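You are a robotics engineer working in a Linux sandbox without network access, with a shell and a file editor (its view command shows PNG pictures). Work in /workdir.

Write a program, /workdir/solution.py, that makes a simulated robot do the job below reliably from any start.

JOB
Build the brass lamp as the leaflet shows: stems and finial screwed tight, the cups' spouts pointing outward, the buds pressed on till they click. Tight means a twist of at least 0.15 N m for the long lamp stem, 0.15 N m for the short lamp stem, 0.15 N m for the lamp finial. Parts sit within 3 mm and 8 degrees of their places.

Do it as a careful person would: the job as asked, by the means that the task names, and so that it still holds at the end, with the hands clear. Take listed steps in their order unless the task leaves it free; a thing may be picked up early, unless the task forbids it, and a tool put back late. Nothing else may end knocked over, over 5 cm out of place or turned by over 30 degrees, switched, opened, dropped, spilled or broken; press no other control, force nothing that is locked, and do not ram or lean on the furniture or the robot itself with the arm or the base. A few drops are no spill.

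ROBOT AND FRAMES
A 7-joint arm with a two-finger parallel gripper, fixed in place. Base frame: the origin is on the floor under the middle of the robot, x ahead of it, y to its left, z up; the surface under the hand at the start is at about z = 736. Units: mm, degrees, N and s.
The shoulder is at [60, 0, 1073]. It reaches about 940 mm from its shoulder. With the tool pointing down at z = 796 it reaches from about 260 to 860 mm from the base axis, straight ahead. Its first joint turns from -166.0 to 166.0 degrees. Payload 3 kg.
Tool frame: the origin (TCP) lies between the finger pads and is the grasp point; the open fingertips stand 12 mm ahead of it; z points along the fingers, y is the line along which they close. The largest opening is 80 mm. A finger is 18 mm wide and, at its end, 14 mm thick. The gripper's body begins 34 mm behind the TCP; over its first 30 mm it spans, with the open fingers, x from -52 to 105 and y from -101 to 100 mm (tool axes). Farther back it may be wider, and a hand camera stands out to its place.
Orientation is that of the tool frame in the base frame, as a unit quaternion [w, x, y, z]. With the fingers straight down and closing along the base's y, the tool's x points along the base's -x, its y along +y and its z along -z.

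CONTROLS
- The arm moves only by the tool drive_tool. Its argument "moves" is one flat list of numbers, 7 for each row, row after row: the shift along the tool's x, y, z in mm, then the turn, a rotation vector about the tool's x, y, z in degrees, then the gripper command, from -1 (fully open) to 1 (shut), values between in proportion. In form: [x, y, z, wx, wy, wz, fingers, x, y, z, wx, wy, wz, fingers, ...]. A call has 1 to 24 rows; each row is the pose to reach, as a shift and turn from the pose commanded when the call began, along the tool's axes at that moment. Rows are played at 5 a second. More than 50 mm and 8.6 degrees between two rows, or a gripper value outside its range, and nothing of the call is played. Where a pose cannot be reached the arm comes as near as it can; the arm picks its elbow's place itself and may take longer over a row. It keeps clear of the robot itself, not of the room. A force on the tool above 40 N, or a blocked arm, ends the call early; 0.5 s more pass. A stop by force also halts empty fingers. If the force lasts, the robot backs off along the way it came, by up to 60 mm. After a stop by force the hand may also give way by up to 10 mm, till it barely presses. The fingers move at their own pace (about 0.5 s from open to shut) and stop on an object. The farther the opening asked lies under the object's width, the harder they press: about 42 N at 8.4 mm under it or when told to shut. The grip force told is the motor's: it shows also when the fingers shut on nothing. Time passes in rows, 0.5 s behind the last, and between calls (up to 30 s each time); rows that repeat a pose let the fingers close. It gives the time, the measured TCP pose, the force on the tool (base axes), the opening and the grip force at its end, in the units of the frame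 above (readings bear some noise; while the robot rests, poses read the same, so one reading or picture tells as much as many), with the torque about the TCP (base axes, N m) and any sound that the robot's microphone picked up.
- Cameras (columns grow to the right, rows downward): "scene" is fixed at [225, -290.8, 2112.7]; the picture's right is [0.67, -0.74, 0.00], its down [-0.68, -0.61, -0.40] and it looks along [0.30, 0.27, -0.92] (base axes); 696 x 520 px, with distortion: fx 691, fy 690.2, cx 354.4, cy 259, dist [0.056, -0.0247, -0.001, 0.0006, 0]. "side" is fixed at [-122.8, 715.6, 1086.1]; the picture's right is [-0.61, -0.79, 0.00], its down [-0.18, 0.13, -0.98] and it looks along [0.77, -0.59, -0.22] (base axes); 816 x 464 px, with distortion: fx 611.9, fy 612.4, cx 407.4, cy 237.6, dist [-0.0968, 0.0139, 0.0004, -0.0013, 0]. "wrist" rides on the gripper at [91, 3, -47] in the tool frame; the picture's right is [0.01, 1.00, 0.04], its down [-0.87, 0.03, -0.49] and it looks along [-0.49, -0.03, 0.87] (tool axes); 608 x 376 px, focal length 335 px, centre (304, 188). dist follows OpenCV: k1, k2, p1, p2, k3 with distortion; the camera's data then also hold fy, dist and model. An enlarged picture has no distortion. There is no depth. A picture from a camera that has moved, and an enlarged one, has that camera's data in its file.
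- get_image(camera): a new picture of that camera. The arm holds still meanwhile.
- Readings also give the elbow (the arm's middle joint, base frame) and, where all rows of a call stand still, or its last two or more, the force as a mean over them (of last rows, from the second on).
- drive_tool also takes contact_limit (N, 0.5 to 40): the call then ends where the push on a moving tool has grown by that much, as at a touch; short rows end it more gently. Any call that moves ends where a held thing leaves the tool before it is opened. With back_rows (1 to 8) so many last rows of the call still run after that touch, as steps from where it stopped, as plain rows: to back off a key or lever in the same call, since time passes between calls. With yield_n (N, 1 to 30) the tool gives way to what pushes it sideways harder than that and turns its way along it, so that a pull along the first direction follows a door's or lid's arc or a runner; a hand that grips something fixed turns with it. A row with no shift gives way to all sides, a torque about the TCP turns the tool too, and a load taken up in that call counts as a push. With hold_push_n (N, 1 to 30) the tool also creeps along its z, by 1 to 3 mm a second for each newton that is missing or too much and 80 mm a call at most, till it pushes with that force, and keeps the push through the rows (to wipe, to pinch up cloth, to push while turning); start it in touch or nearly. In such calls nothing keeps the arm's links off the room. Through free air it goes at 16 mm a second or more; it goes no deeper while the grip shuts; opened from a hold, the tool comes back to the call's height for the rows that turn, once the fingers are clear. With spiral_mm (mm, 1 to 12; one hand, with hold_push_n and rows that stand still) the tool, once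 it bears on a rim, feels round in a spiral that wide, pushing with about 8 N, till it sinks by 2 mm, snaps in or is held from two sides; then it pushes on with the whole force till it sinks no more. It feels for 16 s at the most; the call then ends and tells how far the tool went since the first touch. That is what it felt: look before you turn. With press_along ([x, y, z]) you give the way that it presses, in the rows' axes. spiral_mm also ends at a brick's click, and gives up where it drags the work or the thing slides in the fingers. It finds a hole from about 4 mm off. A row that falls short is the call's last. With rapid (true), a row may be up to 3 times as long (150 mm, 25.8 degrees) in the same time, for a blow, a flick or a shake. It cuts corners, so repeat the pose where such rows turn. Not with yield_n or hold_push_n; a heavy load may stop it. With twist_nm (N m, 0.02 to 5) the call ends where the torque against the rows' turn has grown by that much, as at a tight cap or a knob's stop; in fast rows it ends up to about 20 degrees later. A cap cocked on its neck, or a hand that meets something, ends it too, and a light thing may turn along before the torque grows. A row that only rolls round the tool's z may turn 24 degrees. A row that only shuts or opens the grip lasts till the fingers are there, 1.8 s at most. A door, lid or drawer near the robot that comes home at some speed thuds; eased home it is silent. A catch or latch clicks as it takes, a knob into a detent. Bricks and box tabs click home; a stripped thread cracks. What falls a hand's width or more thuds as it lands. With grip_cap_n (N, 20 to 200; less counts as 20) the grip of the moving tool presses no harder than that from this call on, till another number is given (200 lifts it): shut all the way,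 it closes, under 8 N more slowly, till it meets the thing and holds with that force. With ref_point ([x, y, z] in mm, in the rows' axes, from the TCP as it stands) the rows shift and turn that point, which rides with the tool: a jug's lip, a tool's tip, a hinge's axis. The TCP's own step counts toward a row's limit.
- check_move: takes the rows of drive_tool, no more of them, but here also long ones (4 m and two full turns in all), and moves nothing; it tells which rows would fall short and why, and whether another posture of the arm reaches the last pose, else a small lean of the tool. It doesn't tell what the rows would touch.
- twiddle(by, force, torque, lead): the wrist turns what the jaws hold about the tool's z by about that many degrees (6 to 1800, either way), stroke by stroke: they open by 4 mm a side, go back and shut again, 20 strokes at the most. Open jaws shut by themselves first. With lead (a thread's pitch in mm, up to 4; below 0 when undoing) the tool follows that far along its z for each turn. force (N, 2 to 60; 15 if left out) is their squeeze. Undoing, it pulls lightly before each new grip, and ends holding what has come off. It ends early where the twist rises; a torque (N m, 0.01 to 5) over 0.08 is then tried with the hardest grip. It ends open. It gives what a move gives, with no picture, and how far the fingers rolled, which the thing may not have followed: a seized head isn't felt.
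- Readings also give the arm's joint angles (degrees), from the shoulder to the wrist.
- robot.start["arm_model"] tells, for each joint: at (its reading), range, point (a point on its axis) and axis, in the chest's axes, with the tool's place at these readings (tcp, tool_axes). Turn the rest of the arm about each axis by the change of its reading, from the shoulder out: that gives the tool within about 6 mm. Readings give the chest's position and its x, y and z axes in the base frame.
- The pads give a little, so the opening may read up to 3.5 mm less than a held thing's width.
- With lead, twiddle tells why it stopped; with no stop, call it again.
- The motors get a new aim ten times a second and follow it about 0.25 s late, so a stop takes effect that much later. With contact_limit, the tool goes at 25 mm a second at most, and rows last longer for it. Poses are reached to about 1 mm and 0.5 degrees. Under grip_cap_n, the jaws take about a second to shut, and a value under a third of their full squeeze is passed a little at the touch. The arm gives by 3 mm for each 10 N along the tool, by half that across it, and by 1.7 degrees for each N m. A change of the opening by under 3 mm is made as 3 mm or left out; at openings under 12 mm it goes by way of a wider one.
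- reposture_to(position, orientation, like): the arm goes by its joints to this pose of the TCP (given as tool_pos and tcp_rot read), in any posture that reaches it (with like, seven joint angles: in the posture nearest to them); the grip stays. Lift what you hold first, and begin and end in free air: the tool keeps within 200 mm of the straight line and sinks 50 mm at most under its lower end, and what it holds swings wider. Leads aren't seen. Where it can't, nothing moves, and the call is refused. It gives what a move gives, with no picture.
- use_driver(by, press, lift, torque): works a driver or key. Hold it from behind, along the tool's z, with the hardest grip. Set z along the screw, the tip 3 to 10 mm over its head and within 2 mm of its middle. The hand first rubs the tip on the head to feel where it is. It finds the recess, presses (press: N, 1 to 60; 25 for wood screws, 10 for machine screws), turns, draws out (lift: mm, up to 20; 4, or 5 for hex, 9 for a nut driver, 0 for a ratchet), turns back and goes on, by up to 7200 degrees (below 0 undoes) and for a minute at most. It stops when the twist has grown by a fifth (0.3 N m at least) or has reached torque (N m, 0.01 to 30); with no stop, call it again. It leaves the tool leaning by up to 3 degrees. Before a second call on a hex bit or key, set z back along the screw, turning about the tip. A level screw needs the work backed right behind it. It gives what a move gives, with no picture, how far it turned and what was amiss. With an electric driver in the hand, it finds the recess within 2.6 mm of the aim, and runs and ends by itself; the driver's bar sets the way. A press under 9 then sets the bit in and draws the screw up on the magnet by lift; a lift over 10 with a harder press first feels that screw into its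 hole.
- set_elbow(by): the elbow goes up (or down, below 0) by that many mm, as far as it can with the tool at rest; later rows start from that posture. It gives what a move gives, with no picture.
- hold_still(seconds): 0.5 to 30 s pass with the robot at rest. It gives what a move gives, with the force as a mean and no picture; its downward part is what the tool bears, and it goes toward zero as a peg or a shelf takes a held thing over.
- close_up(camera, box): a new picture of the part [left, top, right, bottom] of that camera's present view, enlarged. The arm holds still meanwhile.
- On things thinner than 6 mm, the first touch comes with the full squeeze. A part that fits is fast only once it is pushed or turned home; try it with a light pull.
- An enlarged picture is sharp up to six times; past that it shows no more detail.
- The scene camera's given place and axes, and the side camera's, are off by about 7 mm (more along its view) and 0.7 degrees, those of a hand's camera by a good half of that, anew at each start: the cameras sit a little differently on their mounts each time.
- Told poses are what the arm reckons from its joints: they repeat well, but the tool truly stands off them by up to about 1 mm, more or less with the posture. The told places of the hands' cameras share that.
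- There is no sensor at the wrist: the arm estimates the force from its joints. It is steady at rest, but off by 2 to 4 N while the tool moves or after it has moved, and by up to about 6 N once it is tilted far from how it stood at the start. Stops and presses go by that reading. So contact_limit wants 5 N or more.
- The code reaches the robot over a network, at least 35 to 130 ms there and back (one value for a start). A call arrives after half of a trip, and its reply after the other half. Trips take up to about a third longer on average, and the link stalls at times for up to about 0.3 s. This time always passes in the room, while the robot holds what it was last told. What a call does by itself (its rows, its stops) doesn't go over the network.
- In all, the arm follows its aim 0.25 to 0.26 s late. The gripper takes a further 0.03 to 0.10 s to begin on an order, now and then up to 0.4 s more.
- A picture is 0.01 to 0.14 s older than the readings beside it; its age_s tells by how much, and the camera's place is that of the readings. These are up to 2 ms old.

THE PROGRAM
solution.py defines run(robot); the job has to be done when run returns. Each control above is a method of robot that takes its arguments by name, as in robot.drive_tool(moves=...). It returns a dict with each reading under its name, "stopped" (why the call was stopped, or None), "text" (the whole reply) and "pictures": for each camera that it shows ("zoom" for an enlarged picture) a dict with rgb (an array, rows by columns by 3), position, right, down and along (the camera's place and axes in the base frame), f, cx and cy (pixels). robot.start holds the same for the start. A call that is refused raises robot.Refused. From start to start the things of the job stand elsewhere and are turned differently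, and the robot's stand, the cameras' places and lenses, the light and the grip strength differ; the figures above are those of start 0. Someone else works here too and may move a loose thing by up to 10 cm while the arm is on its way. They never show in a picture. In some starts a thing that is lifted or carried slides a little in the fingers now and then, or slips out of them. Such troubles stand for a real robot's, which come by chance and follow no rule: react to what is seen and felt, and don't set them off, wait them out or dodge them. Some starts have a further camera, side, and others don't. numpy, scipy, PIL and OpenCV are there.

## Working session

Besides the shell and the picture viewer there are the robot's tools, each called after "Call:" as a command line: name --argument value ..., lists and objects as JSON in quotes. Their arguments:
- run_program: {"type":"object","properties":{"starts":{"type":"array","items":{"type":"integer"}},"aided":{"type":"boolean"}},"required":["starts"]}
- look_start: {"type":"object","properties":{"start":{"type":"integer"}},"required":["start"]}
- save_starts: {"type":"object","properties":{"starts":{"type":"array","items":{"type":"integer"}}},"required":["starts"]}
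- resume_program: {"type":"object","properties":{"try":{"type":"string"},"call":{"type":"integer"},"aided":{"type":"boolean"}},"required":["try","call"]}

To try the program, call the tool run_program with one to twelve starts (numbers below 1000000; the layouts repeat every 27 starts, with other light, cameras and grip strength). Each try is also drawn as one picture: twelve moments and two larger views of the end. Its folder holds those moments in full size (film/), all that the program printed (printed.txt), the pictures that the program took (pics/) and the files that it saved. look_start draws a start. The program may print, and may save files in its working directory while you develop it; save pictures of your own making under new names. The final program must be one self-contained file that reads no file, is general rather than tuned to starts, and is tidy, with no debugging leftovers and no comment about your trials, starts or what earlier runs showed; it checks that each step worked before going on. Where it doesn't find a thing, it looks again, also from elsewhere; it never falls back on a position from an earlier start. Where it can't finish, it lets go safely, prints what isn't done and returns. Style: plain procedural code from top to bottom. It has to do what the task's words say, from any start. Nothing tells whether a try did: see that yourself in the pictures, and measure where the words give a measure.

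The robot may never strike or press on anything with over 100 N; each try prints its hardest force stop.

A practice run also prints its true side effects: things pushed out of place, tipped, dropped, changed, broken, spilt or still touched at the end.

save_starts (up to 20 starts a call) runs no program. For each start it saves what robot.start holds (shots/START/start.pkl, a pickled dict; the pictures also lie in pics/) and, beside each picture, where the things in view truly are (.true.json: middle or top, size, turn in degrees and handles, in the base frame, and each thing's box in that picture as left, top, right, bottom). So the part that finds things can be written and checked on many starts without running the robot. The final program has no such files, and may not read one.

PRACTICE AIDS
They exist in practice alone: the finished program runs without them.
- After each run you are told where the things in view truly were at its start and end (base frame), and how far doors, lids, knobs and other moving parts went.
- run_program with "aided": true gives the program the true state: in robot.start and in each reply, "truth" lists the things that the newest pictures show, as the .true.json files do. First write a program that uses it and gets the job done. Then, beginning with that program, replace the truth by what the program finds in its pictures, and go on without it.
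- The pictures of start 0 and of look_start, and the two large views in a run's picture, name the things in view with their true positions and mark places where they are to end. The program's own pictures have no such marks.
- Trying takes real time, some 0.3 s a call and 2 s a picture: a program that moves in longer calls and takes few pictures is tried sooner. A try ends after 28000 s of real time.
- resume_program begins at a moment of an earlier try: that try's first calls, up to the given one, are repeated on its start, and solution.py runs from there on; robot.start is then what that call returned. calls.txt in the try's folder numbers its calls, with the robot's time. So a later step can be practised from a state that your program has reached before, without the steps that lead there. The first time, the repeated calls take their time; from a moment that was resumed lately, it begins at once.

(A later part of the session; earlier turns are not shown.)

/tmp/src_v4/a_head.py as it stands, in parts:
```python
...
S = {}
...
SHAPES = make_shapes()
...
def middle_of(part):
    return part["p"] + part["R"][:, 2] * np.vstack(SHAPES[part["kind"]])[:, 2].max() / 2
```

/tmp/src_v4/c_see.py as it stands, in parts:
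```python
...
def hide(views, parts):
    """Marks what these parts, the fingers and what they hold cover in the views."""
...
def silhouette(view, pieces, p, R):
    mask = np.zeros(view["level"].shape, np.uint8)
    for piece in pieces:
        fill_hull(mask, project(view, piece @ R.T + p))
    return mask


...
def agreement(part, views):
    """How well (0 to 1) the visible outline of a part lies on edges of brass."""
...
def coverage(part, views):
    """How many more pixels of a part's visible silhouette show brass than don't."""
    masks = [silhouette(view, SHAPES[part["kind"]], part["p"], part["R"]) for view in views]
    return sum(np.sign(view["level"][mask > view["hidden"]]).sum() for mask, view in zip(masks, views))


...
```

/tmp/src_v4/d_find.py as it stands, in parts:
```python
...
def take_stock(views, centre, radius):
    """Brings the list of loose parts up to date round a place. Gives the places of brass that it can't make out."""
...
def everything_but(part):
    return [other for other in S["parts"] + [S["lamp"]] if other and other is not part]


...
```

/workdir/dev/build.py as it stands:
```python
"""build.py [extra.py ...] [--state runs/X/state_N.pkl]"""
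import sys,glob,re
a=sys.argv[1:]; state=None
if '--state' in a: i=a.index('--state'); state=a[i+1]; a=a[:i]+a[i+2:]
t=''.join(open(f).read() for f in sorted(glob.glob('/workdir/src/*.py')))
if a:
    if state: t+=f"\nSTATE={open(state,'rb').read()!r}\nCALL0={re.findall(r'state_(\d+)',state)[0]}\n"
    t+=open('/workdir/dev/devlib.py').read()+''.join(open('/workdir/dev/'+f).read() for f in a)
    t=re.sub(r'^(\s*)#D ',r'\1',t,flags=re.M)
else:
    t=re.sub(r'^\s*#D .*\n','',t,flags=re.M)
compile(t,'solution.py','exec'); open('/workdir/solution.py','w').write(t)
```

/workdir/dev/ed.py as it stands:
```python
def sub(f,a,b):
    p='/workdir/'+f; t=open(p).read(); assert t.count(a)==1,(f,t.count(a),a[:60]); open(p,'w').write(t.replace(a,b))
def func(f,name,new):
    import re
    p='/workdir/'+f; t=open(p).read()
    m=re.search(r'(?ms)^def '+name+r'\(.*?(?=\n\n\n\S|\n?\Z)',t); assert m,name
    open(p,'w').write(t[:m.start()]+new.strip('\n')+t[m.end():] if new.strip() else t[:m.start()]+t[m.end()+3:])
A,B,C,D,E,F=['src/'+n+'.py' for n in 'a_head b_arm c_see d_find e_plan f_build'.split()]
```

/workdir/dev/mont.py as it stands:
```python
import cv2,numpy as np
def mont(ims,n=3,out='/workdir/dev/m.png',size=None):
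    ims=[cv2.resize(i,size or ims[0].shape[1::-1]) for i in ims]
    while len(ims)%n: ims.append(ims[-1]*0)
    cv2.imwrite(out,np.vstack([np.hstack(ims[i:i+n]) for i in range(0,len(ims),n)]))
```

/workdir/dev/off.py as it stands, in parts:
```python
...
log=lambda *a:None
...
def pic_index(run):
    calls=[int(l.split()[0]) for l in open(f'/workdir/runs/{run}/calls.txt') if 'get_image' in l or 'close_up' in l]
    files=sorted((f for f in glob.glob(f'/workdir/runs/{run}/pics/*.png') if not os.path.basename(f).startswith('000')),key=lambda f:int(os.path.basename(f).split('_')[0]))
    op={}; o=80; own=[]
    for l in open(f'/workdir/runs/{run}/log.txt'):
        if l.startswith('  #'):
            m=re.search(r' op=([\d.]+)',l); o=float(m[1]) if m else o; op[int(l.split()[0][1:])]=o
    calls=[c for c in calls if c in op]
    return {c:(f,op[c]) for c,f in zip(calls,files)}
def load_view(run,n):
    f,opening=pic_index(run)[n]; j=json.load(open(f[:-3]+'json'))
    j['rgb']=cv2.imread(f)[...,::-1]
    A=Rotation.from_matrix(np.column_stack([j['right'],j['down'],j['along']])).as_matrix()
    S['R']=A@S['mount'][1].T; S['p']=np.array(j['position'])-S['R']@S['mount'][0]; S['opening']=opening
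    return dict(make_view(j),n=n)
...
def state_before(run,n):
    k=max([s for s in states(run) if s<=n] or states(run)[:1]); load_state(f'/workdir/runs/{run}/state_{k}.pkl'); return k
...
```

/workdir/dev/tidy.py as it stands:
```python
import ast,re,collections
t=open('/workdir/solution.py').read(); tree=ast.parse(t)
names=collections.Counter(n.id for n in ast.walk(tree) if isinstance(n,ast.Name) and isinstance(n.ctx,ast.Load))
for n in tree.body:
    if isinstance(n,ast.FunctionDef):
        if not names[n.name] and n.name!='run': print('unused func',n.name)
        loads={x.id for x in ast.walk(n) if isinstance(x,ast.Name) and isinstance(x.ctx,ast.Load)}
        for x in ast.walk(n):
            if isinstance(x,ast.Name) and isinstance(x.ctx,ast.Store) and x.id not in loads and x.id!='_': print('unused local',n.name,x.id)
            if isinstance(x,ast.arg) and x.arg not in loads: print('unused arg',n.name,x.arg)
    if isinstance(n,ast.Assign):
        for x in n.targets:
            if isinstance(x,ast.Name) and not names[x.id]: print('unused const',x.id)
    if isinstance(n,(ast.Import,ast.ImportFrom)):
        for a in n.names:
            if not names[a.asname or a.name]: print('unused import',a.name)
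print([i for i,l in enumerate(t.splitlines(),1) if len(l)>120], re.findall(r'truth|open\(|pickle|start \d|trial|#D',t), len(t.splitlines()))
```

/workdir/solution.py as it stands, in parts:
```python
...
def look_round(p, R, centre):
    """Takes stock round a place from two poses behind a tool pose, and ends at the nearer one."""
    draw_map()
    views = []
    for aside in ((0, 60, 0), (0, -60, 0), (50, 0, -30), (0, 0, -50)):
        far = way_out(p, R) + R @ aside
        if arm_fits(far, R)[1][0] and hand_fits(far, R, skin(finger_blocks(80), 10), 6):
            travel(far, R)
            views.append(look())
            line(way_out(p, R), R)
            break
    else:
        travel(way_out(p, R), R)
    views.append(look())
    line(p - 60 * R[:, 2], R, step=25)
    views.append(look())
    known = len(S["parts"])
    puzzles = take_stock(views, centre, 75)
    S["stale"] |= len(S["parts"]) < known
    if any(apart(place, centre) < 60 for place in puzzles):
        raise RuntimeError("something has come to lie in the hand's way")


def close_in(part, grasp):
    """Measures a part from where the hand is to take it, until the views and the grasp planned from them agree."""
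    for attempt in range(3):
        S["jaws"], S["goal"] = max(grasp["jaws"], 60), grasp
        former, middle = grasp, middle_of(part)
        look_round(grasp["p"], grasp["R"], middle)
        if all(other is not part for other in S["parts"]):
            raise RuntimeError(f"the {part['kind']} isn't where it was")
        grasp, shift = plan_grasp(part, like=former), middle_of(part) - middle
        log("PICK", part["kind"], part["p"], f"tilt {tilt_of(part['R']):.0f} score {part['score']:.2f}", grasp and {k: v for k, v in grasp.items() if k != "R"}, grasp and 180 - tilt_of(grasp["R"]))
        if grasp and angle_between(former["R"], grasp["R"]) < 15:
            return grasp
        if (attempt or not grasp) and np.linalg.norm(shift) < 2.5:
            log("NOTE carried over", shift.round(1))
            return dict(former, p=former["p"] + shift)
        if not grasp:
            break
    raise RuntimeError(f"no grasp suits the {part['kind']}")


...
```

```bash
cd /workdir/dev && nproc && cat > t40.py <<'EOF'
from off import *
run=sys.argv[1]
L=open(f'/workdir/runs/{run}/log.txt').read().split('\n')
pics=[]
for i,l in enumerate(L):
    if l.startswith('  #') and 'get_image' in l: pics.append(int(l.split()[0][1:]))
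    m=re.match(r"PICK (.*?) \[(.*?)\] tilt (\d+) score ([\d.]+)",l)
    if not m: continue
    P=np.array(m[2].split(),float)
    try:
        state_before(run,pics[-3]); S['held']=None
        views=[load_view(run,n) for n in pics[-3:]]
        c=[p for p in S['parts'] if p['kind']==m[1]]
        part=min(c,key=lambda p:np.linalg.norm(p['p']-P))
        if np.linalg.norm(part['p']-P)>15: print(run,pics[-1],'SKIP'); continue
        take_stock(views,middle_of(part),75)
        hide(views,everything_but(part))
        mask=silhouette(views[-1],SHAPES[part['kind']],part['p'],part['R'])
        print(run,pics[-1],m[1].replace(' ','_'),m[4],*[f"{agreement(part,[v]):.2f}" for v in views],f"{coverage(part,views[-1:])/max(1,mask.sum()):.2f}",flush=True)
    except Exception as e: print(run,pics[-1],'SKIP',repr(e))
EOF
ls ../runs | grep -E "^(043|039)_" | OMP_NUM_THREADS=1 OPENBLAS_NUM_THREADS=1 timeout 560 xargs -P 4 -n1 python3 t40.py > t40.out; wc -l t40.out; grep -c SKIP t40.out; grep -v SKIP t40.out | sort -k7 -n | head -20; echo; grep -v SKIP t40.out | sort -k8 -n | head -12
```

```text
2
665 t40.out
3
039_start223 510 bud 0.62 0.94 0.94 0.00 -1.00
039_start227 159 cup 0.65 0.96 0.92 0.00 -0.80
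039_start228 573 bud 0.62 0.93 0.95 0.00 -1.00
039_start230 103 bud 0.65 0.96 0.93 0.00 -1.00
043_start244 722 finial 0.65 0.93 0.93 0.00 -1.00
043_start248 626 cup 0.63 0.93 0.92 0.00 -1.00
039_start225 76 dish 0.67 0.99 0.99 0.01 -0.22
039_start226 159 finial 0.66 0.94 0.93 0.03 -0.56
043_start245 158 long_stem 0.65 0.95 0.94 0.03 -0.91
039_start223 211 long_stem 0.66 0.56 0.77 0.67 0.97
043_start245 922 finial 0.83 0.87 0.88 0.71 0.68
039_start226 694 bud 0.91 0.97 0.96 0.77 0.68
043_start234 670 bud 0.86 0.90 0.92 0.77 0.72
039_start224 662 bud 0.91 0.97 0.96 0.78 0.68
039_start228 180 short_stem 0.86 0.91 0.86 0.80 0.76
043_start250 680 bud 0.85 0.82 0.93 0.80 0.79
039_start222 385 cup 0.87 0.87 0.92 0.81 0.93
039_start223 884 bud 0.90 0.95 0.95 0.81 0.80
039_start222 558 bud 0.93 0.97 0.98 0.82 0.84
039_start224 418 cup 0.87 0.89 0.88 0.82 0.91

039_start223 510 bud 0.62 0.94 0.94 0.00 -1.00
039_start228 573 bud 0.62 0.93 0.95 0.00 -1.00
039_start230 103 bud 0.65 0.96 0.93 0.00 -1.00
043_start244 722 finial 0.65 0.93 0.93 0.00 -1.00
043_start248 626 cup 0.63 0.93 0.92 0.00 -1.00
043_start245 158 long_stem 0.65 0.95 0.94 0.03 -0.91
039_start227 159 cup 0.65 0.96 0.92 0.00 -0.80
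039_start226 159 finial 0.66 0.94 0.93 0.03 -0.56
039_start225 76 dish 0.67 0.99 0.99 0.01 -0.22
039_start224 662 bud 0.91 0.97 0.96 0.78 0.68
039_start226 694 bud 0.91 0.97 0.96 0.77 0.68
043_start245 922 finial 0.83 0.87 0.88 0.71 0.68
```

```bash
cd /workdir/dev && python3 - <<'EOF'
from ed import *
sub(F,'''from two poses behind a tool pose, and ends at the nearer one."""''','''from poses behind a tool pose. Ends at the nearest, and gives the view from there."""''')
sub(F,'''        raise RuntimeError("something has come to lie in the hand's way")
''','''        raise RuntimeError("something has come to lie in the hand's way")
    return views[-1]
''')
sub(F,'''        look_round(grasp["p"], grasp["R"], middle)
        if all(other is not part for other in S["parts"]):
''','''        newest = look_round(grasp["p"], grasp["R"], middle)
        hide([newest], everything_but(part))
        if all(other is not part for other in S["parts"]) or coverage(part, [newest]) < 0:
''')
EOF
cd /workdir && python3 dev/build.py && python3 dev/tidy.py && cp solution.py dev/final_v6.py && diff dev/final_v5.py solution.py; grep -n -E "open\(|pickle|truth|#D|log\(" solution.py; grep -n '"level"' src/c_see.py | head
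```

```text
[] [] 1991
1490c1490
<     """Takes stock round a place from two poses behind a tool pose, and ends at the nearer one."""
---
>     """Takes stock round a place from poses behind a tool pose. Ends at the nearest, and gives the view from there."""
1509a1510
>     return views[-1]
1517,1518c1518,1520
<         look_round(grasp["p"], grasp["R"], middle)
<         if all(other is not part for other in S["parts"]):
---
>         newest = look_round(grasp["p"], grasp["R"], middle)
>         hide([newest], everything_but(part))
>         if all(other is not part for other in S["parts"]) or coverage(part, [newest]) < 0:
515:    return np.log((soft[..., 1] + 4) / (soft[..., 2] + 4))
728:    return np.log((soft[..., 2] + 4) / (soft[..., 0] + 4))
21:            "level": tone - np.where(near, ground + 0.25 * (0.85 - ground), 0.42).astype(np.float32),
46:    return depth > 20 and min(*pixel, *(view["level"].shape[::-1] - pixel)) * depth / view["f"] > margin
79:    mask = np.zeros(view["level"].shape, np.uint8)
87:    mask = np.zeros(view["level"].shape, np.uint8)
124:    level = cv2.remap(view["level"], probes[..., 0], probes[..., 1], cv2.INTER_LINEAR, borderMode=cv2.BORDER_REPLICATE)
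173:    return sum(np.sign(view["level"][mask > view["hidden"]]).sum() for mask, view in zip(masks, views))
```

Call:
run_program --starts '[251,253,254,255,256,257,258,259,260,261,262,263]'

```text
start 251: the program ran to its end; ended at 1624 s after 768 calls; force stops 1, the hardest at 40 N; side effects: none; picture: runs/044_start251/film.png
truly, at the start (base frame, mm): lamp foot middle [596.0, 335.0, 780.0], turned -150.0 degrees; round drip dish middle [783.0, 213.0, 763.0], turned 120.0 degrees; five-armed lamp branch middle [458.0, 659.0, 770.0], turned 37.0 degrees; five-lipped oil bowl middle [852.0, 96.0, 763.0], turned 120.0 degrees; spouted oil cup middle [698.0, 109.0, 762.0], turned -40.0 degrees; spouted oil cup middle [789.0, -76.0, 754.0], turned 112.0 degrees; spouted oil cup middle [467.0, -48.0, 754.0], turned -141.0 degrees; spouted oil cup middle [539.0, 41.0, 754.0], turned 150.0 degrees; spouted oil cup middle [639.0, -146.0, 754.0], turned -137.0 degrees; long lamp stem middle [411.0, 415.0, 770.0], turned 81.0 degrees; short lamp stem middle [463.0, 486.0, 767.0], turned -76.0 degrees; lamp finial middle [561.0, 566.0, 769.0], turned -21.0 degrees; lamp bud middle [901.0, 44.0, 763.0], turned -64.0 degrees; lamp bud middle [728.0, 160.0, 766.0], turned 120.0 degrees; lamp bud middle [627.0, 185.0, 763.0], turned -139.0 degrees; lamp bud middle [593.0, 129.0, 763.0], turned 78.0 degrees
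truly, at the end (base frame, mm): lamp foot middle [596.0, 332.0, 780.0], turned -156.0 degrees; round drip dish middle [595.0, 333.0, 795.0], turned 155.0 degrees; five-armed lamp branch middle [601.0, 337.0, 877.0], turned -58.0 degrees; five-lipped oil bowl middle [597.0, 333.0, 935.0], turned 13.0 degrees; spouted oil cup middle [519.0, 338.0, 880.0], turned 177.0 degrees; spouted oil cup middle [661.0, 374.0, 880.0], turned 32.0 degrees; spouted oil cup middle [577.0, 408.0, 880.0], turned 104.0 degrees; spouted oil cup middle [656.0, 283.0, 880.0], turned -40.0 degrees; spouted oil cup middle [567.0, 261.0, 880.0], turned -112.0 degrees; long lamp stem middle [596.0, 332.0, 848.0], turned -162.0 degrees; short lamp stem middle [596.0, 332.0, 918.0], turned 82.0 degrees; lamp finial middle [596.0, 332.0, 971.0], turned -94.0 degrees; lamp bud middle [656.0, 371.0, 895.0], turned -134.0 degrees; lamp bud middle [569.0, 266.0, 895.0], turned 66.0 degrees; lamp bud middle [524.0, 337.0, 895.0], turned -174.0 degrees; lamp bud middle [578.0, 403.0, 895.0], turned 135.0 degrees
The lamp is built.

start 253: the program ran to its end; ended at 1683 s after 876 calls; force stops 0; side effects: none; picture: runs/044_start253/film.png
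truly, at the start (base frame, mm): lamp foot middle [690.0, -19.0, 776.0], turned 88.0 degrees; round drip dish middle [754.0, -214.0, 759.0], turned 87.0 degrees; five-armed lamp branch middle [713.0, 318.0, 766.0], turned 2.0 degrees; five-lipped oil bowl middle [786.0, -429.0, 758.0], turned -82.0 degrees; spouted oil cup middle [489.0, -253.0, 750.0], turned -31.0 degrees; spouted oil cup middle [608.0, -385.0, 758.0], turned 54.0 degrees; spouted oil cup middle [571.0, -463.0, 750.0], turned -27.0 degrees; spouted oil cup middle [604.0, -194.0, 758.0], turned -52.0 degrees; spouted oil cup middle [336.0, -278.0, 750.0], turned -137.0 degrees; long lamp stem middle [545.0, 154.0, 766.0], turned 72.0 degrees; short lamp stem middle [622.0, 142.0, 787.0], turned 174.0 degrees; lamp finial middle [772.0, 113.0, 765.0], turned 27.0 degrees; lamp bud middle [711.0, -345.0, 759.0], turned 122.0 degrees; lamp bud middle [639.0, -266.0, 759.0], turned 47.0 degrees; lamp bud middle [546.0, -172.0, 759.0], turned 92.0 degrees; lamp bud middle [544.0, -136.0, 759.0], turned 114.0 degrees
truly, at the end (base frame, mm): lamp foot middle [683.0, -18.0, 776.0], turned 77.0 degrees; round drip dish middle [683.0, -18.0, 791.0], turned 81.0 degrees; five-armed lamp branch middle [689.0, -17.0, 873.0], turned -87.0 degrees; five-lipped oil bowl middle [682.0, -18.0, 931.0], turned 129.0 degrees; spouted oil cup middle [703.0, 57.0, 876.0], turned 76.0 degrees; spouted oil cup middle [623.0, -65.0, 876.0], turned -141.0 degrees; spouted oil cup middle [760.0, -13.0, 876.0], turned 3.0 degrees; spouted oil cup middle [618.0, 25.0, 876.0], turned 147.0 degrees; spouted oil cup middle [710.0, -89.0, 876.0], turned -69.0 degrees; long lamp stem middle [683.0, -18.0, 844.0], turned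 -37.0 degrees; short lamp stem middle [683.0, -18.0, 914.0], turned -179.0 degrees; lamp finial middle [683.0, -18.0, 967.0], turned -138.0 degrees; lamp bud middle [708.0, -84.0, 891.0], turned -77.0 degrees; lamp bud middle [701.0, 52.0, 891.0], turned 67.0 degrees; lamp bud middle [622.0, 22.0, 891.0], turned -170.0 degrees; lamp bud middle [754.0, -13.0, 891.0], turned 15.0 degrees
The lamp is built.

start 254: the program ran to its end; ended at 1741 s after 936 calls; force stops 0; side effects: none; picture: runs/044_start254/film.png
truly, at the start (base frame, mm): lamp foot middle [494.0, 427.0, 777.0], turned 127.0 degrees; round drip dish middle [714.0, 348.0, 759.0], turned 127.0 degrees; five-armed lamp branch middle [333.0, 759.0, 767.0], turned 148.0 degrees; five-lipped oil bowl middle [796.0, 239.0, 760.0], turned 127.0 degrees; spouted oil cup middle [582.0, 177.0, 759.0], turned 23.0 degrees; spouted oil cup middle [675.0, 190.0, 759.0], turned -31.0 degrees; spouted oil cup middle [566.0, 29.0, 751.0], turned 76.0 degrees; spouted oil cup middle [584.0, 279.0, 759.0], turned -103.0 degrees; spouted oil cup middle [759.0, 49.0, 751.0], turned -105.0 degrees; long lamp stem middle [272.0, 478.0, 759.0], turned 132.0 degrees; short lamp stem middle [432.0, 527.0, 763.0], turned -122.0 degrees; lamp finial middle [576.0, 521.0, 757.0], turned 87.0 degrees; lamp bud middle [742.0, 139.0, 759.0], turned -43.0 degrees; lamp bud middle [759.0, 187.0, 759.0], turned -166.0 degrees; lamp bud middle [817.0, 179.0, 759.0], turned -43.0 degrees; lamp bud middle [900.0, 177.0, 751.0], turned 41.0 degrees
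truly, at the end (base frame, mm): lamp foot middle [493.0, 425.0, 777.0], turned 119.0 degrees; round drip dish middle [492.0, 425.0, 791.0], turned 126.0 degrees; five-armed lamp branch middle [497.0, 430.0, 874.0], turned -42.0 degrees; five-lipped oil bowl middle [493.0, 425.0, 932.0], turned 32.0 degrees; spouted oil cup middle [543.0, 483.0, 877.0], turned 49.0 degrees; spouted oil cup middle [563.0, 395.0, 877.0], turned -23.0 degrees; spouted oil cup middle [453.0, 492.0, 877.0], turned 120.0 degrees; spouted oil cup middle [416.0, 408.0, 877.0], turned -168.0 degrees; spouted oil cup middle [485.0, 348.0, 877.0], turned -95.0 degrees; long lamp stem middle [493.0, 425.0, 844.0], turned -83.0 degrees; short lamp stem middle [493.0, 425.0, 915.0], turned 110.0 degrees; lamp finial middle [493.0, 425.0, 967.0], turned -52.0 degrees; lamp bud middle [422.0, 410.0, 892.0], turned -148.0 degrees; lamp bud middle [456.0, 487.0, 892.0], turned 140.0 degrees; lamp bud middle [485.0, 354.0, 892.0], turned 102.0 degrees; lamp bud middle [540.0, 479.0, 892.0], turned 91.0 degrees
Trying again: the long stem left the fingers
The lamp is built.

start 255: the program ran to its end; ended at 1592 s after 795 calls; force stops 0; side effects: none; picture: runs/044_start255/film.png
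truly, at the start (base frame, mm): lamp foot middle [326.0, 627.0, 775.0], turned 160.0 degrees; round drip dish middle [558.0, 614.0, 758.0], turned 147.0 degrees; five-armed lamp branch middle [61.0, 818.0, 765.0], turned -53.0 degrees; five-lipped oil bowl middle [744.0, 538.0, 758.0], turned 72.0 degrees; spouted oil cup middle [459.0, 404.0, 757.0], turned -175.0 degrees; spouted oil cup middle [544.0, 353.0, 757.0], turned 172.0 degrees; spouted oil cup middle [559.0, 245.0, 749.0], turned 157.0 degrees; spouted oil cup middle [457.0, 508.0, 757.0], turned -6.0 degrees; spouted oil cup middle [659.0, 293.0, 749.0], turned -104.0 degrees; long lamp stem middle [152.0, 553.0, 757.0], turned 172.0 degrees; short lamp stem middle [188.0, 694.0, 786.0], turned -148.0 degrees; lamp finial middle [408.0, 761.0, 756.0], turned -118.0 degrees; lamp bud middle [643.0, 450.0, 758.0], turned -98.0 degrees; lamp bud middle [533.0, 541.0, 761.0], turned 147.0 degrees; lamp bud middle [575.0, 514.0, 761.0], turned 147.0 degrees; lamp bud middle [617.0, 486.0, 761.0], turned 147.0 degrees
truly, at the end (base frame, mm): lamp foot middle [327.0, 619.0, 775.0], turned 147.0 degrees; round drip dish middle [327.0, 620.0, 790.0], turned 98.0 degrees; five-armed lamp branch middle [321.0, 616.0, 872.0], turned 123.0 degrees; five-lipped oil bowl middle [326.0, 620.0, 930.0], turned -165.0 degrees; spouted oil cup middle [347.0, 545.0, 875.0], turned -76.0 degrees; spouted oil cup middle [267.0, 668.0, 875.0], turned 141.0 degrees; spouted oil cup middle [354.0, 692.0, 875.0], turned 69.0 degrees; spouted oil cup middle [262.0, 578.0, 875.0], turned -146.0 degrees; spouted oil cup middle [404.0, 616.0, 875.0], turned -2.0 degrees; long lamp stem middle [327.0, 619.0, 843.0], turned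 -14.0 degrees; short lamp stem middle [327.0, 619.0, 913.0], turned 99.0 degrees; lamp finial middle [327.0, 619.0, 966.0], turned -49.0 degrees; lamp bud middle [352.0, 687.0, 890.0], turned 77.0 degrees; lamp bud middle [266.0, 580.0, 890.0], turned 21.0 degrees; lamp bud middle [399.0, 616.0, 890.0], turned -144.0 degrees; lamp bud middle [345.0, 550.0, 890.0], turned -145.0 degrees
Trying again: the dish left the fingers
The lamp is built.

start 256: the program ran to its end; ended at 1549 s after 799 calls; force stops 0; side effects: none; picture: runs/044_start256/film.png
truly, at the start (base frame, mm): lamp foot middle [564.0, 390.0, 767.0], turned 132.0 degrees; round drip dish middle [783.0, 311.0, 749.0], turned 127.0 degrees; five-armed lamp branch middle [360.0, 705.0, 757.0], turned -176.0 degrees; five-lipped oil bowl middle [917.0, 195.0, 750.0], turned 139.0 degrees; spouted oil cup middle [494.0, 109.0, 741.0], turned 115.0 degrees; spouted oil cup middle [740.0, -49.0, 741.0], turned -48.0 degrees; spouted oil cup middle [687.0, 67.0, 749.0], turned 30.0 degrees; spouted oil cup middle [688.0, 205.0, 749.0], turned 130.0 degrees; spouted oil cup middle [566.0, 16.0, 741.0], turned -63.0 degrees; long lamp stem middle [374.0, 419.0, 749.0], turned 154.0 degrees; short lamp stem middle [468.0, 532.0, 778.0], turned 14.0 degrees; lamp finial middle [685.0, 453.0, 748.0], turned 64.0 degrees; lamp bud middle [705.0, 291.0, 752.0], turned 127.0 degrees; lamp bud middle [618.0, 235.0, 749.0], turned 13.0 degrees; lamp bud middle [582.0, 292.0, 741.0], turned -52.0 degrees; lamp bud middle [796.0, 172.0, 752.0], turned 127.0 degrees
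truly, at the end (base frame, mm): lamp foot middle [562.0, 387.0, 767.0], turned 131.0 degrees; round drip dish middle [562.0, 388.0, 781.0], turned 142.0 degrees; five-armed lamp branch middle [555.0, 387.0, 864.0], turned 95.0 degrees; five-lipped oil bowl middle [562.0, 387.0, 922.0], turned 23.0 degrees; spouted oil cup middle [532.0, 458.0, 867.0], turned 114.0 degrees; spouted oil cup middle [485.0, 380.0, 867.0], turned -175.0 degrees; spouted oil cup middle [620.0, 439.0, 867.0], turned 40.0 degrees; spouted oil cup middle [545.0, 311.0, 867.0], turned -102.0 degrees; spouted oil cup middle [629.0, 347.0, 867.0], turned -31.0 degrees; long lamp stem middle [562.0, 387.0, 834.0], turned -165.0 degrees; short lamp stem middle [562.0, 387.0, 905.0], turned -68.0 degrees; lamp finial middle [562.0, 387.0, 957.0], turned -76.0 degrees; lamp bud middle [624.0, 351.0, 882.0], turned 41.0 degrees; lamp bud middle [533.0, 453.0, 882.0], turned -153.0 degrees; lamp bud middle [490.0, 381.0, 882.0], turned 147.0 degrees; lamp bud middle [546.0, 317.0, 882.0], turned -177.0 degrees
The lamp is built.

start 257: the program ran to its end; ended at 1872 s after 1005 calls; force stops 0; side effects: none; picture: runs/044_start257/film.png
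truly, at the start (base frame, mm): lamp foot middle [211.0, 625.0, 776.0], turned 164.0 degrees; round drip dish middle [424.0, 698.0, 759.0], turned 166.0 degrees; five-armed lamp branch middle [-121.0, 796.0, 766.0], turned -159.0 degrees; five-lipped oil bowl middle [604.0, 702.0, 759.0], turned 31.0 degrees; spouted oil cup middle [350.0, 513.0, 758.0], turned -59.0 degrees; spouted oil cup middle [591.0, 415.0, 752.0], turned -12.0 degrees; spouted oil cup middle [521.0, 456.0, 758.0], turned -91.0 degrees; spouted oil cup middle [371.0, 583.0, 758.0], turned 174.0 degrees; spouted oil cup middle [634.0, 517.0, 750.0], turned 178.0 degrees; long lamp stem middle [70.0, 542.0, 758.0], turned 99.0 degrees; short lamp stem middle [-42.0, 694.0, 763.0], turned 176.0 degrees; lamp finial middle [72.0, 778.0, 765.0], turned 20.0 degrees; lamp bud middle [376.0, 633.0, 762.0], turned 166.0 degrees; lamp bud middle [433.0, 578.0, 759.0], turned 29.0 degrees; lamp bud middle [303.0, 557.0, 750.0], turned -98.0 degrees; lamp bud middle [558.0, 633.0, 759.0], turned 19.0 degrees
truly, at the end (base frame, mm): lamp foot middle [212.0, 621.0, 776.0], turned 150.0 degrees; round drip dish middle [212.0, 622.0, 791.0], turned 119.0 degrees; five-armed lamp branch middle [213.0, 628.0, 873.0], turned -11.0 degrees; five-lipped oil bowl middle [211.0, 621.0, 931.0], turned -82.0 degrees; spouted oil cup middle [156.0, 568.0, 876.0], turned -137.0 degrees; spouted oil cup middle [144.0, 658.0, 876.0], turned 151.0 degrees; spouted oil cup middle [244.0, 551.0, 876.0], turned -65.0 degrees; spouted oil cup middle [226.0, 697.0, 876.0], turned 79.0 degrees; spouted oil cup middle [289.0, 631.0, 876.0], turned 7.0 degrees; long lamp stem middle [212.0, 621.0, 844.0], turned -117.0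 degrees; short lamp stem middle [212.0, 621.0, 914.0], turned -37.0 degrees; lamp finial middle [212.0, 621.0, 967.0], turned -119.0 degrees; lamp bud middle [242.0, 556.0, 891.0], turned -130.0 degrees; lamp bud middle [225.0, 691.0, 891.0], turned 69.0 degrees; lamp bud middle [149.0, 656.0, 891.0], turned 114.0 degrees; lamp bud middle [283.0, 630.0, 891.0], turned 173.0 degrees
Trying again: the finial isn't where it was
The lamp is built.

start 258: the program ran to its end; ended at 1776 s after 930 calls; force stops 0; side effects: none; picture: runs/044_start258/film.png
truly, at the start (base frame, mm): lamp foot middle [561.0, 116.0, 771.0], turned -21.0 degrees; round drip dish middle [761.0, 9.0, 753.0], turned 105.0 degrees; five-armed lamp branch middle [528.0, 536.0, 761.0], turned -32.0 degrees; five-lipped oil bowl middle [805.0, -167.0, 754.0], turned 76.0 degrees; spouted oil cup middle [463.0, -88.0, 745.0], turned 5.0 degrees; spouted oil cup middle [567.0, -154.0, 753.0], turned -20.0 degrees; spouted oil cup middle [648.0, -83.0, 753.0], turned 14.0 degrees; spouted oil cup middle [620.0, -11.0, 753.0], turned -3.0 degrees; spouted oil cup middle [695.0, -278.0, 745.0], turned 161.0 degrees; long lamp stem middle [443.0, 304.0, 761.0], turned -78.0 degrees; short lamp stem middle [501.0, 371.0, 758.0], turned 152.0 degrees; lamp finial middle [725.0, 194.0, 751.0], turned -19.0 degrees; lamp bud middle [680.0, 20.0, 756.0], turned 105.0 degrees; lamp bud middle [706.0, -167.0, 753.0], turned -28.0 degrees; lamp bud middle [729.0, -205.0, 753.0], turned -69.0 degrees; lamp bud middle [719.0, -125.0, 756.0], turned 105.0 degrees
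truly, at the end (base frame, mm): lamp foot middle [559.0, 114.0, 771.0], turned -94.0 degrees; round drip dish middle [560.0, 113.0, 785.0], turned 8.0 degrees; five-armed lamp branch middle [564.0, 108.0, 868.0], turned -146.0 degrees; five-lipped oil bowl middle [559.0, 114.0, 926.0], turned -2.0 degrees; spouted oil cup middle [562.0, 191.0, 871.0], turned 89.0 degrees; spouted oil cup middle [603.0, 50.0, 871.0], turned -55.0 degrees; spouted oil cup middle [634.0, 135.0, 871.0], turned 17.0 degrees; spouted oil cup middle [513.0, 52.0, 871.0], turned -128.0 degrees; spouted oil cup middle [487.0, 139.0, 871.0], turned 161.0 degrees; long lamp stem middle [559.0, 114.0, 838.0], turned 177.0 degrees; short lamp stem middle [559.0, 114.0, 909.0], turned 92.0 degrees; lamp finial middle [559.0, 114.0, 961.0], turned -151.0 degrees; lamp bud middle [516.0, 57.0, 886.0], turned -143.0 degrees; lamp bud middle [562.0, 186.0, 886.0], turned -86.0 degrees; lamp bud middle [601.0, 54.0, 886.0], turned -77.0 degrees; lamp bud middle [492.0, 138.0, 886.0], turned -20.0 degrees
The lamp is built.

start 259: the program ran to its end; ended at 1773 s after 906 calls; force stops 0; side effects: none; picture: runs/044_start259/film.png
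truly, at the start (base frame, mm): lamp foot middle [609.0, 83.0, 773.0], turned 97.0 degrees; round drip dish middle [769.0, -98.0, 755.0], turned 93.0 degrees; five-armed lamp branch middle [674.0, 427.0, 762.0], turned -137.0 degrees; five-lipped oil bowl middle [827.0, -282.0, 756.0], turned -144.0 degrees; spouted oil cup middle [393.0, -157.0, 747.0], turned -150.0 degrees; spouted oil cup middle [628.0, -343.0, 747.0], turned -82.0 degrees; spouted oil cup middle [609.0, -257.0, 755.0], turned -168.0 degrees; spouted oil cup middle [577.0, -186.0, 755.0], turned -177.0 degrees; spouted oil cup middle [445.0, -275.0, 747.0], turned -51.0 degrees; long lamp stem middle [440.0, 231.0, 755.0], turned 24.0 degrees; short lamp stem middle [625.0, 297.0, 784.0], turned 3.0 degrees; lamp finial middle [702.0, 228.0, 754.0], turned 39.0 degrees; lamp bud middle [595.0, -39.0, 755.0], turned -76.0 degrees; lamp bud middle [711.0, -283.0, 755.0], turned -137.0 degrees; lamp bud middle [539.0, -57.0, 755.0], turned -171.0 degrees; lamp bud middle [662.0, -219.0, 755.0], turned 16.0 degrees
truly, at the end (base frame, mm): lamp foot middle [604.0, 84.0, 773.0], turned 71.0 degrees; round drip dish middle [605.0, 84.0, 787.0], turned 65.0 degrees; five-armed lamp branch middle [600.0, 79.0, 869.0], turned 137.0 degrees; five-lipped oil bowl middle [605.0, 84.0, 928.0], turned 137.0 degrees; spouted oil cup middle [642.0, 17.0, 873.0], turned -61.0 degrees; spouted oil cup middle [614.0, 160.0, 873.0], turned 83.0 degrees; spouted oil cup middle [535.0, 117.0, 873.0], turned 156.0 degrees; spouted oil cup middle [553.0, 28.0, 873.0], turned -132.0 degrees; spouted oil cup middle [680.0, 99.0, 873.0], turned 12.0 degrees; long lamp stem middle [604.0, 84.0, 840.0], turned -122.0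 degrees; short lamp stem middle [604.0, 84.0, 911.0], turned 170.0 degrees; lamp finial middle [604.0, 84.0, 963.0], turned -85.0 degrees; lamp bud middle [540.0, 114.0, 887.0], turned 147.0 degrees; lamp bud middle [640.0, 21.0, 887.0], turned -74.0 degrees; lamp bud middle [676.0, 98.0, 887.0], turned 1.0 degrees; lamp bud middle [613.0, 156.0, 887.0], turned 112.0 degrees
Trying again: the short stem left the fingers
Trying again: a move was cut short: stopped in row 5: the held thing left the tool; the commanded pose is now the measured one
Trying again: the cup left the fingers
The lamp is built.

start 260: the program ran to its end; ended at 1586 s after 784 calls; force stops 0; side effects: none; picture: runs/044_start260/film.png
truly, at the start (base frame, mm): lamp foot middle [541.0, 21.0, 773.0], turned 97.0 degrees; round drip dish middle [770.0, -170.0, 756.0], turned 100.0 degrees; five-armed lamp branch middle [597.0, 372.0, 763.0], turned -179.0 degrees; five-lipped oil bowl middle [784.0, -370.0, 756.0], turned -96.0 degrees; spouted oil cup middle [471.0, -245.0, 747.0], turned 89.0 degrees; spouted oil cup middle [625.0, -390.0, 755.0], turned -83.0 degrees; spouted oil cup middle [430.0, -343.0, 747.0], turned 134.0 degrees; spouted oil cup middle [590.0, -214.0, 755.0], turned -148.0 degrees; spouted oil cup middle [614.0, -462.0, 747.0], turned 146.0 degrees; long lamp stem middle [429.0, 143.0, 755.0], turned 113.0 degrees; short lamp stem middle [601.0, 190.0, 784.0], turned -1.0 degrees; lamp finial middle [763.0, -19.0, 754.0], turned 117.0 degrees; lamp bud middle [676.0, -355.0, 756.0], turned 171.0 degrees; lamp bud middle [664.0, -266.0, 756.0], turned -90.0 degrees; lamp bud middle [774.0, -297.0, 756.0], turned -50.0 degrees; lamp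 bud middle [717.0, -300.0, 759.0], turned 100.0 degrees
truly, at the end (base frame, mm): lamp foot middle [538.0, 20.0, 773.0], turned 85.0 degrees; round drip dish middle [538.0, 21.0, 788.0], turned 97.0 degrees; five-armed lamp branch middle [532.0, 23.0, 870.0], turned 59.0 degrees; five-lipped oil bowl middle [537.0, 20.0, 928.0], turned -157.0 degrees; spouted oil cup middle [555.0, 95.0, 873.0], turned 77.0 degrees; spouted oil cup middle [472.0, 60.0, 873.0], turned 149.0 degrees; spouted oil cup middle [615.0, 27.0, 873.0], turned 6.0 degrees; spouted oil cup middle [569.0, -51.0, 873.0], turned -67.0 degrees; spouted oil cup middle [480.0, -30.0, 873.0], turned -139.0 degrees; long lamp stem middle [538.0, 20.0, 841.0], turned 154.0 degrees; short lamp stem middle [538.0, 20.0, 911.0], turned -123.0 degrees; lamp finial middle [538.0, 20.0, 963.0], turned 67.0 degrees; lamp bud middle [566.0, -46.0, 888.0], turned -49.0 degrees; lamp bud middle [554.0, 90.0, 888.0], turned 78.0 degrees; lamp bud middle [484.0, -27.0, 888.0], turned 23.0 degrees; lamp bud middle [476.0, 57.0, 888.0], turned -16.0 degrees
The lamp is built.

start 261: the program ran to its end; ended at 1893 s after 996 calls; force stops 0; side effects: none; picture: runs/044_start261/film.png
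truly, at the start (base frame, mm): lamp foot middle [585.0, 42.0, 776.0], turned -168.0 degrees; round drip dish middle [727.0, -143.0, 759.0], turned 90.0 degrees; five-armed lamp branch middle [640.0, 439.0, 766.0], turned 53.0 degrees; five-lipped oil bowl middle [766.0, -303.0, 759.0], turned -38.0 degrees; spouted oil cup middle [514.0, -148.0, 758.0], turned 77.0 degrees; spouted oil cup middle [561.0, -237.0, 758.0], turned 156.0 degrees; spouted oil cup middle [500.0, -250.0, 758.0], turned 135.0 degrees; spouted oil cup middle [389.0, -114.0, 750.0], turned 132.0 degrees; spouted oil cup middle [583.0, -399.0, 750.0], turned -125.0 degrees; long lamp stem middle [458.0, 278.0, 758.0], turned -94.0 degrees; short lamp stem middle [616.0, 264.0, 764.0], turned 46.0 degrees; lamp finial middle [744.0, 209.0, 765.0], turned -71.0 degrees; lamp bud middle [574.0, -112.0, 759.0], turned 60.0 degrees; lamp bud middle [658.0, -319.0, 759.0], turned 2.0 degrees; lamp bud middle [491.0, -51.0, 751.0], turned 103.0 degrees; lamp bud middle [651.0, -261.0, 762.0], turned 90.0 degrees
truly, at the end (base frame, mm): lamp foot middle [593.0, 101.0, 776.0], turned 169.0 degrees; round drip dish middle [593.0, 101.0, 791.0], turned 94.0 degrees; five-armed lamp branch middle [594.0, 108.0, 873.0], turned -6.0 degrees; five-lipped oil bowl middle [593.0, 100.0, 931.0], turned -149.0 degrees; spouted oil cup middle [602.0, 178.0, 876.0], turned 84.0 degrees; spouted oil cup middle [541.0, 44.0, 876.0], turned -133.0 degrees; spouted oil cup middle [632.0, 33.0, 876.0], turned -61.0 degrees; spouted oil cup middle [670.0, 116.0, 876.0], turned 12.0 degrees; spouted oil cup middle [523.0, 133.0, 876.0], turned 155.0 degrees; long lamp stem middle [593.0, 101.0, 844.0], turned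 -17.0 degrees; short lamp stem middle [593.0, 101.0, 914.0], turned -27.0 degrees; lamp finial middle [594.0, 101.0, 967.0], turned 173.0 degrees; lamp bud middle [601.0, 173.0, 891.0], turned -69.0 degrees; lamp bud middle [545.0, 48.0, 891.0], turned 35.0 degrees; lamp bud middle [664.0, 115.0, 891.0], turned -95.0 degrees; lamp bud middle [528.0, 131.0, 891.0], turned -29.0 degrees
Trying again: the views of the foot disagree
Trying again: the cup left the fingers
The lamp is built.

start 262: the program ran to its end; ended at 1660 s after 857 calls; force stops 0; side effects: none; picture: runs/044_start262/film.png
truly, at the start (base frame, mm): lamp foot middle [531.0, 319.0, 776.0], turned -120.0 degrees; round drip dish middle [785.0, 234.0, 758.0], turned 123.0 degrees; five-armed lamp branch middle [466.0, 703.0, 766.0], turned 39.0 degrees; five-lipped oil bowl middle [926.0, 91.0, 759.0], turned 38.0 degrees; spouted oil cup middle [608.0, 125.0, 758.0], turned -50.0 degrees; spouted oil cup middle [662.0, 52.0, 758.0], turned 78.0 degrees; spouted oil cup middle [674.0, -60.0, 753.0], turned 162.0 degrees; spouted oil cup middle [639.0, 191.0, 758.0], turned 103.0 degrees; spouted oil cup middle [755.0, -11.0, 758.0], turned 152.0 degrees; long lamp stem middle [367.0, 343.0, 758.0], turned -80.0 degrees; short lamp stem middle [485.0, 504.0, 787.0], turned 86.0 degrees; lamp finial middle [607.0, 576.0, 764.0], turned -115.0 degrees; lamp bud middle [591.0, 186.0, 758.0], turned -2.0 degrees; lamp bud middle [751.0, 81.0, 758.0], turned -146.0 degrees; lamp bud middle [857.0, 63.0, 758.0], turned -176.0 degrees; lamp bud middle [663.0, 255.0, 750.0], turned 128.0 degrees
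truly, at the end (base frame, mm): lamp foot middle [529.0, 318.0, 776.0], turned -120.0 degrees; round drip dish middle [530.0, 319.0, 790.0], turned 81.0 degrees; five-armed lamp branch middle [534.0, 314.0, 873.0], turned -125.0 degrees; five-lipped oil bowl middle [529.0, 318.0, 931.0], turned -125.0 degrees; spouted oil cup middle [452.0, 317.0, 876.0], turned -179.0 degrees; spouted oil cup middle [504.0, 391.0, 876.0], turned 109.0 degrees; spouted oil cup middle [590.0, 365.0, 876.0], turned 37.0 degrees; spouted oil cup middle [592.0, 273.0, 876.0], turned -34.0 degrees; spouted oil cup middle [506.0, 245.0, 876.0], turned -107.0 degrees; long lamp stem middle [529.0, 318.0, 843.0], turned 8.0 degrees; short lamp stem middle [529.0, 318.0, 914.0], turned -31.0 degrees; lamp finial middle [529.0, 318.0, 966.0], turned 106.0 degrees; lamp bud middle [508.0, 249.0, 891.0], turned -124.0 degrees; lamp bud middle [457.0, 317.0, 891.0], turned 172.0 degrees; lamp bud middle [588.0, 277.0, 891.0], turned 160.0 degrees; lamp bud middle [586.0, 361.0, 891.0], turned -38.0 degrees
The lamp is built.

start 263: the program ran to its end; ended at 1737 s after 862 calls; force stops 0; side effects: none; picture: runs/044_start263/film.png
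truly, at the start (base frame, mm): lamp foot middle [527.0, 431.0, 776.0], turned 131.0 degrees; round drip dish middle [731.0, 354.0, 759.0], turned 127.0 degrees; five-armed lamp branch middle [350.0, 768.0, 766.0], turned -49.0 degrees; five-lipped oil bowl middle [877.0, 263.0, 759.0], turned -145.0 degrees; spouted oil cup middle [540.0, 222.0, 758.0], turned -128.0 degrees; spouted oil cup middle [608.0, 2.0, 750.0], turned -47.0 degrees; spouted oil cup middle [705.0, 14.0, 750.0], turned 165.0 degrees; spouted oil cup middle [624.0, 246.0, 758.0], turned 40.0 degrees; spouted oil cup middle [701.0, 193.0, 758.0], turned 116.0 degrees; long lamp stem middle [313.0, 511.0, 766.0], turned -168.0 degrees; short lamp stem middle [382.0, 558.0, 787.0], turned 13.0 degrees; lamp finial middle [662.0, 529.0, 757.0], turned -56.0 degrees; lamp bud middle [652.0, 334.0, 762.0], turned 127.0 degrees; lamp bud middle [518.0, 321.0, 751.0], turned -141.0 degrees; lamp bud middle [774.0, 158.0, 759.0], turned -109.0 degrees; lamp bud middle [599.0, 341.0, 759.0], turned -154.0 degrees
truly, at the end (base frame, mm): lamp foot middle [522.0, 421.0, 776.0], turned 125.0 degrees; round drip dish middle [522.0, 421.0, 791.0], turned 90.0 degrees; five-armed lamp branch middle [515.0, 421.0, 873.0], turned 91.0 degrees; five-lipped oil bowl middle [521.0, 421.0, 931.0], turned 90.0 degrees; spouted oil cup middle [585.0, 376.0, 876.0], turned -35.0 degrees; spouted oil cup middle [498.0, 347.0, 876.0], turned -107.0 degrees; spouted oil cup middle [445.0, 420.0, 876.0], turned -179.0 degrees; spouted oil cup middle [498.0, 494.0, 876.0], turned 108.0 degrees; spouted oil cup middle [584.0, 467.0, 876.0], turned 37.0 degrees; long lamp stem middle [522.0, 421.0, 844.0], turned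 -160.0 degrees; short lamp stem middle [522.0, 421.0, 914.0], turned -104.0 degrees; lamp finial middle [522.0, 421.0, 967.0], turned -80.0 degrees; lamp bud middle [500.0, 352.0, 891.0], turned 69.0 degrees; lamp bud middle [581.0, 379.0, 891.0], turned 100.0 degrees; lamp bud middle [580.0, 464.0, 891.0], turned -160.0 degrees; lamp bud middle [450.0, 420.0, 891.0], turned -168.0 degrees
The lamp is built.
```

```bash
cd /workdir && cmp solution.py dev/final_v6.py && cmp solution.py runs/044_start263/solution.py && python3 - <<'EOF'
import numpy as np,cv2,glob
D={251:((596,332,780),13,(596,332,971),[(519,338,880,177),(661,374,880,32),(577,408,880,104),(656,283,880,-40),(567,261,880,-112)],895),
253:((683,-18,776),129,(683,-18,967),[(703,57,876,76),(623,-65,876,-141),(760,-13,876,3),(618,25,876,147),(710,-89,876,-69)],891),
254:((493,425,777),32,(493,425,967),[(543,483,877,49),(563,395,877,-23),(453,492,877,120),(416,408,877,-168),(485,348,877,-95)],892),
255:((327,619,775),-165,(327,619,966),[(347,545,875,-76),(267,668,875,141),(354,692,875,69),(262,578,875,-146),(404,616,875,-2)],890),
256:((562,387,767),23,(562,387,957),[(532,458,867,114),(485,380,867,-175),(620,439,867,40),(545,311,867,-102),(629,347,867,-31)],882),
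257:((212,621,776),-82,(212,621,967),[(156,568,876,-137),(144,658,876,151),(244,551,876,-65),(226,697,876,79),(289,631,876,7)],891),
258:((559,114,771),-2,(559,114,961),[(562,191,871,89),(603,50,871,-55),(634,135,871,17),(513,52,871,-128),(487,139,871,161)],886),
259:((604,84,773),137,(604,84,963),[(642,17,873,-61),(614,160,873,83),(535,117,873,156),(553,28,873,-132),(680,99,873,12)],887),
260:((538,20,773),-157,(538,20,963),[(555,95,873,77),(472,60,873,149),(615,27,873,6),(569,-51,873,-67),(480,-30,873,-139)],888),
261:((593,101,776),-149,(594,101,967),[(602,178,876,84),(541,44,876,-133),(632,33,876,-61),(670,116,876,12),(523,133,876,155)],891),
262:((529,318,776),-125,(529,318,966),[(452,317,876,-179),(504,391,876,109),(590,365,876,37),(592,273,876,-34),(506,245,876,-107)],891),
263:((522,421,776),90,(522,421,967),[(585,376,876,-35),(498,347,876,-107),(445,420,876,-179),(498,494,876,108),(584,467,876,37)],891)}
w=lambda a,p=360:(a+p/2)%p-p/2
for s,(f,b,fin,c,bz) in D.items():
    c=np.array(c,float); a=np.degrees(np.arctan2(c[:,1]-f[1],c[:,0]-f[0]))
    print(s,'spout err',np.abs(w(c[:,3]-a)).max().round(1),'bowl err',w(b-a-54,72).mean().round(1),'finial',np.subtract(fin,f),'bud',bz-f[2])
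ims=[]
for s in D:
    im=cv2.imread(f'runs/044_start{s}/film.png')[600:,640:]
    im=cv2.resize(im,(480,300)); cv2.putText(im,str(s),(5,22),0,0.8,(255,255,255),2); ims.append(im)
cv2.imwrite('dev/end044.png',np.vstack([np.hstack(ims[i:i+3]) for i in range(0,12,3)]))
ims=[]
for s in D:
    fs=sorted(glob.glob(f'runs/044_start{s}/pics/*.png'),key=lambda f:int(f.split('/')[-1].split('_')[0]))
    im=cv2.resize(cv2.imread(fs[-2]),(480,297)); cv2.putText(im,str(s),(5,22),0,0.8,(255,255,255),2); ims.append(im)
cv2.imwrite('dev/last044.png',np.vstack([np.hstack(ims[i:i+3]) for i in range(0,12,3)]))
EOF
grep -v -E "^[0-9]+ [0-9.]+ s [a-z_]+$" runs/044_start251/calls.txt | head
```

```text
251 spout err 1.5 bowl err -1.2 finial [  0   0 191] bud 115
253 spout err 0.9 bowl err 0.2 finial [  0   0 191] bud 115
254 spout err 0.9 bowl err 1.3 finial [  0   0 190] bud 115
255 spout err 1.8 bowl err -0.1 finial [  0   0 191] bud 115
256 spout err 1.9 bowl err -0.3 finial [  0   0 190] bud 115
257 spout err 0.6 bowl err 0.7 finial [  0   0 191] bud 115
258 spout err 1.4 bowl err -0.4 finial [  0   0 190] bud 115
259 spout err 1.6 bowl err -0.1 finial [  0   0 190] bud 114
260 spout err 0.8 bowl err -0.1 finial [  0   0 190] bud 115
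261 spout err 1.0 bowl err 1.5 finial [  1   0 191] bud 115
262 spout err 1.5 bowl err 0.2 finial [  0   0 190] bud 115
263 spout err 1.0 bowl err -0.4 finial [  0   0 191] bud 115
```

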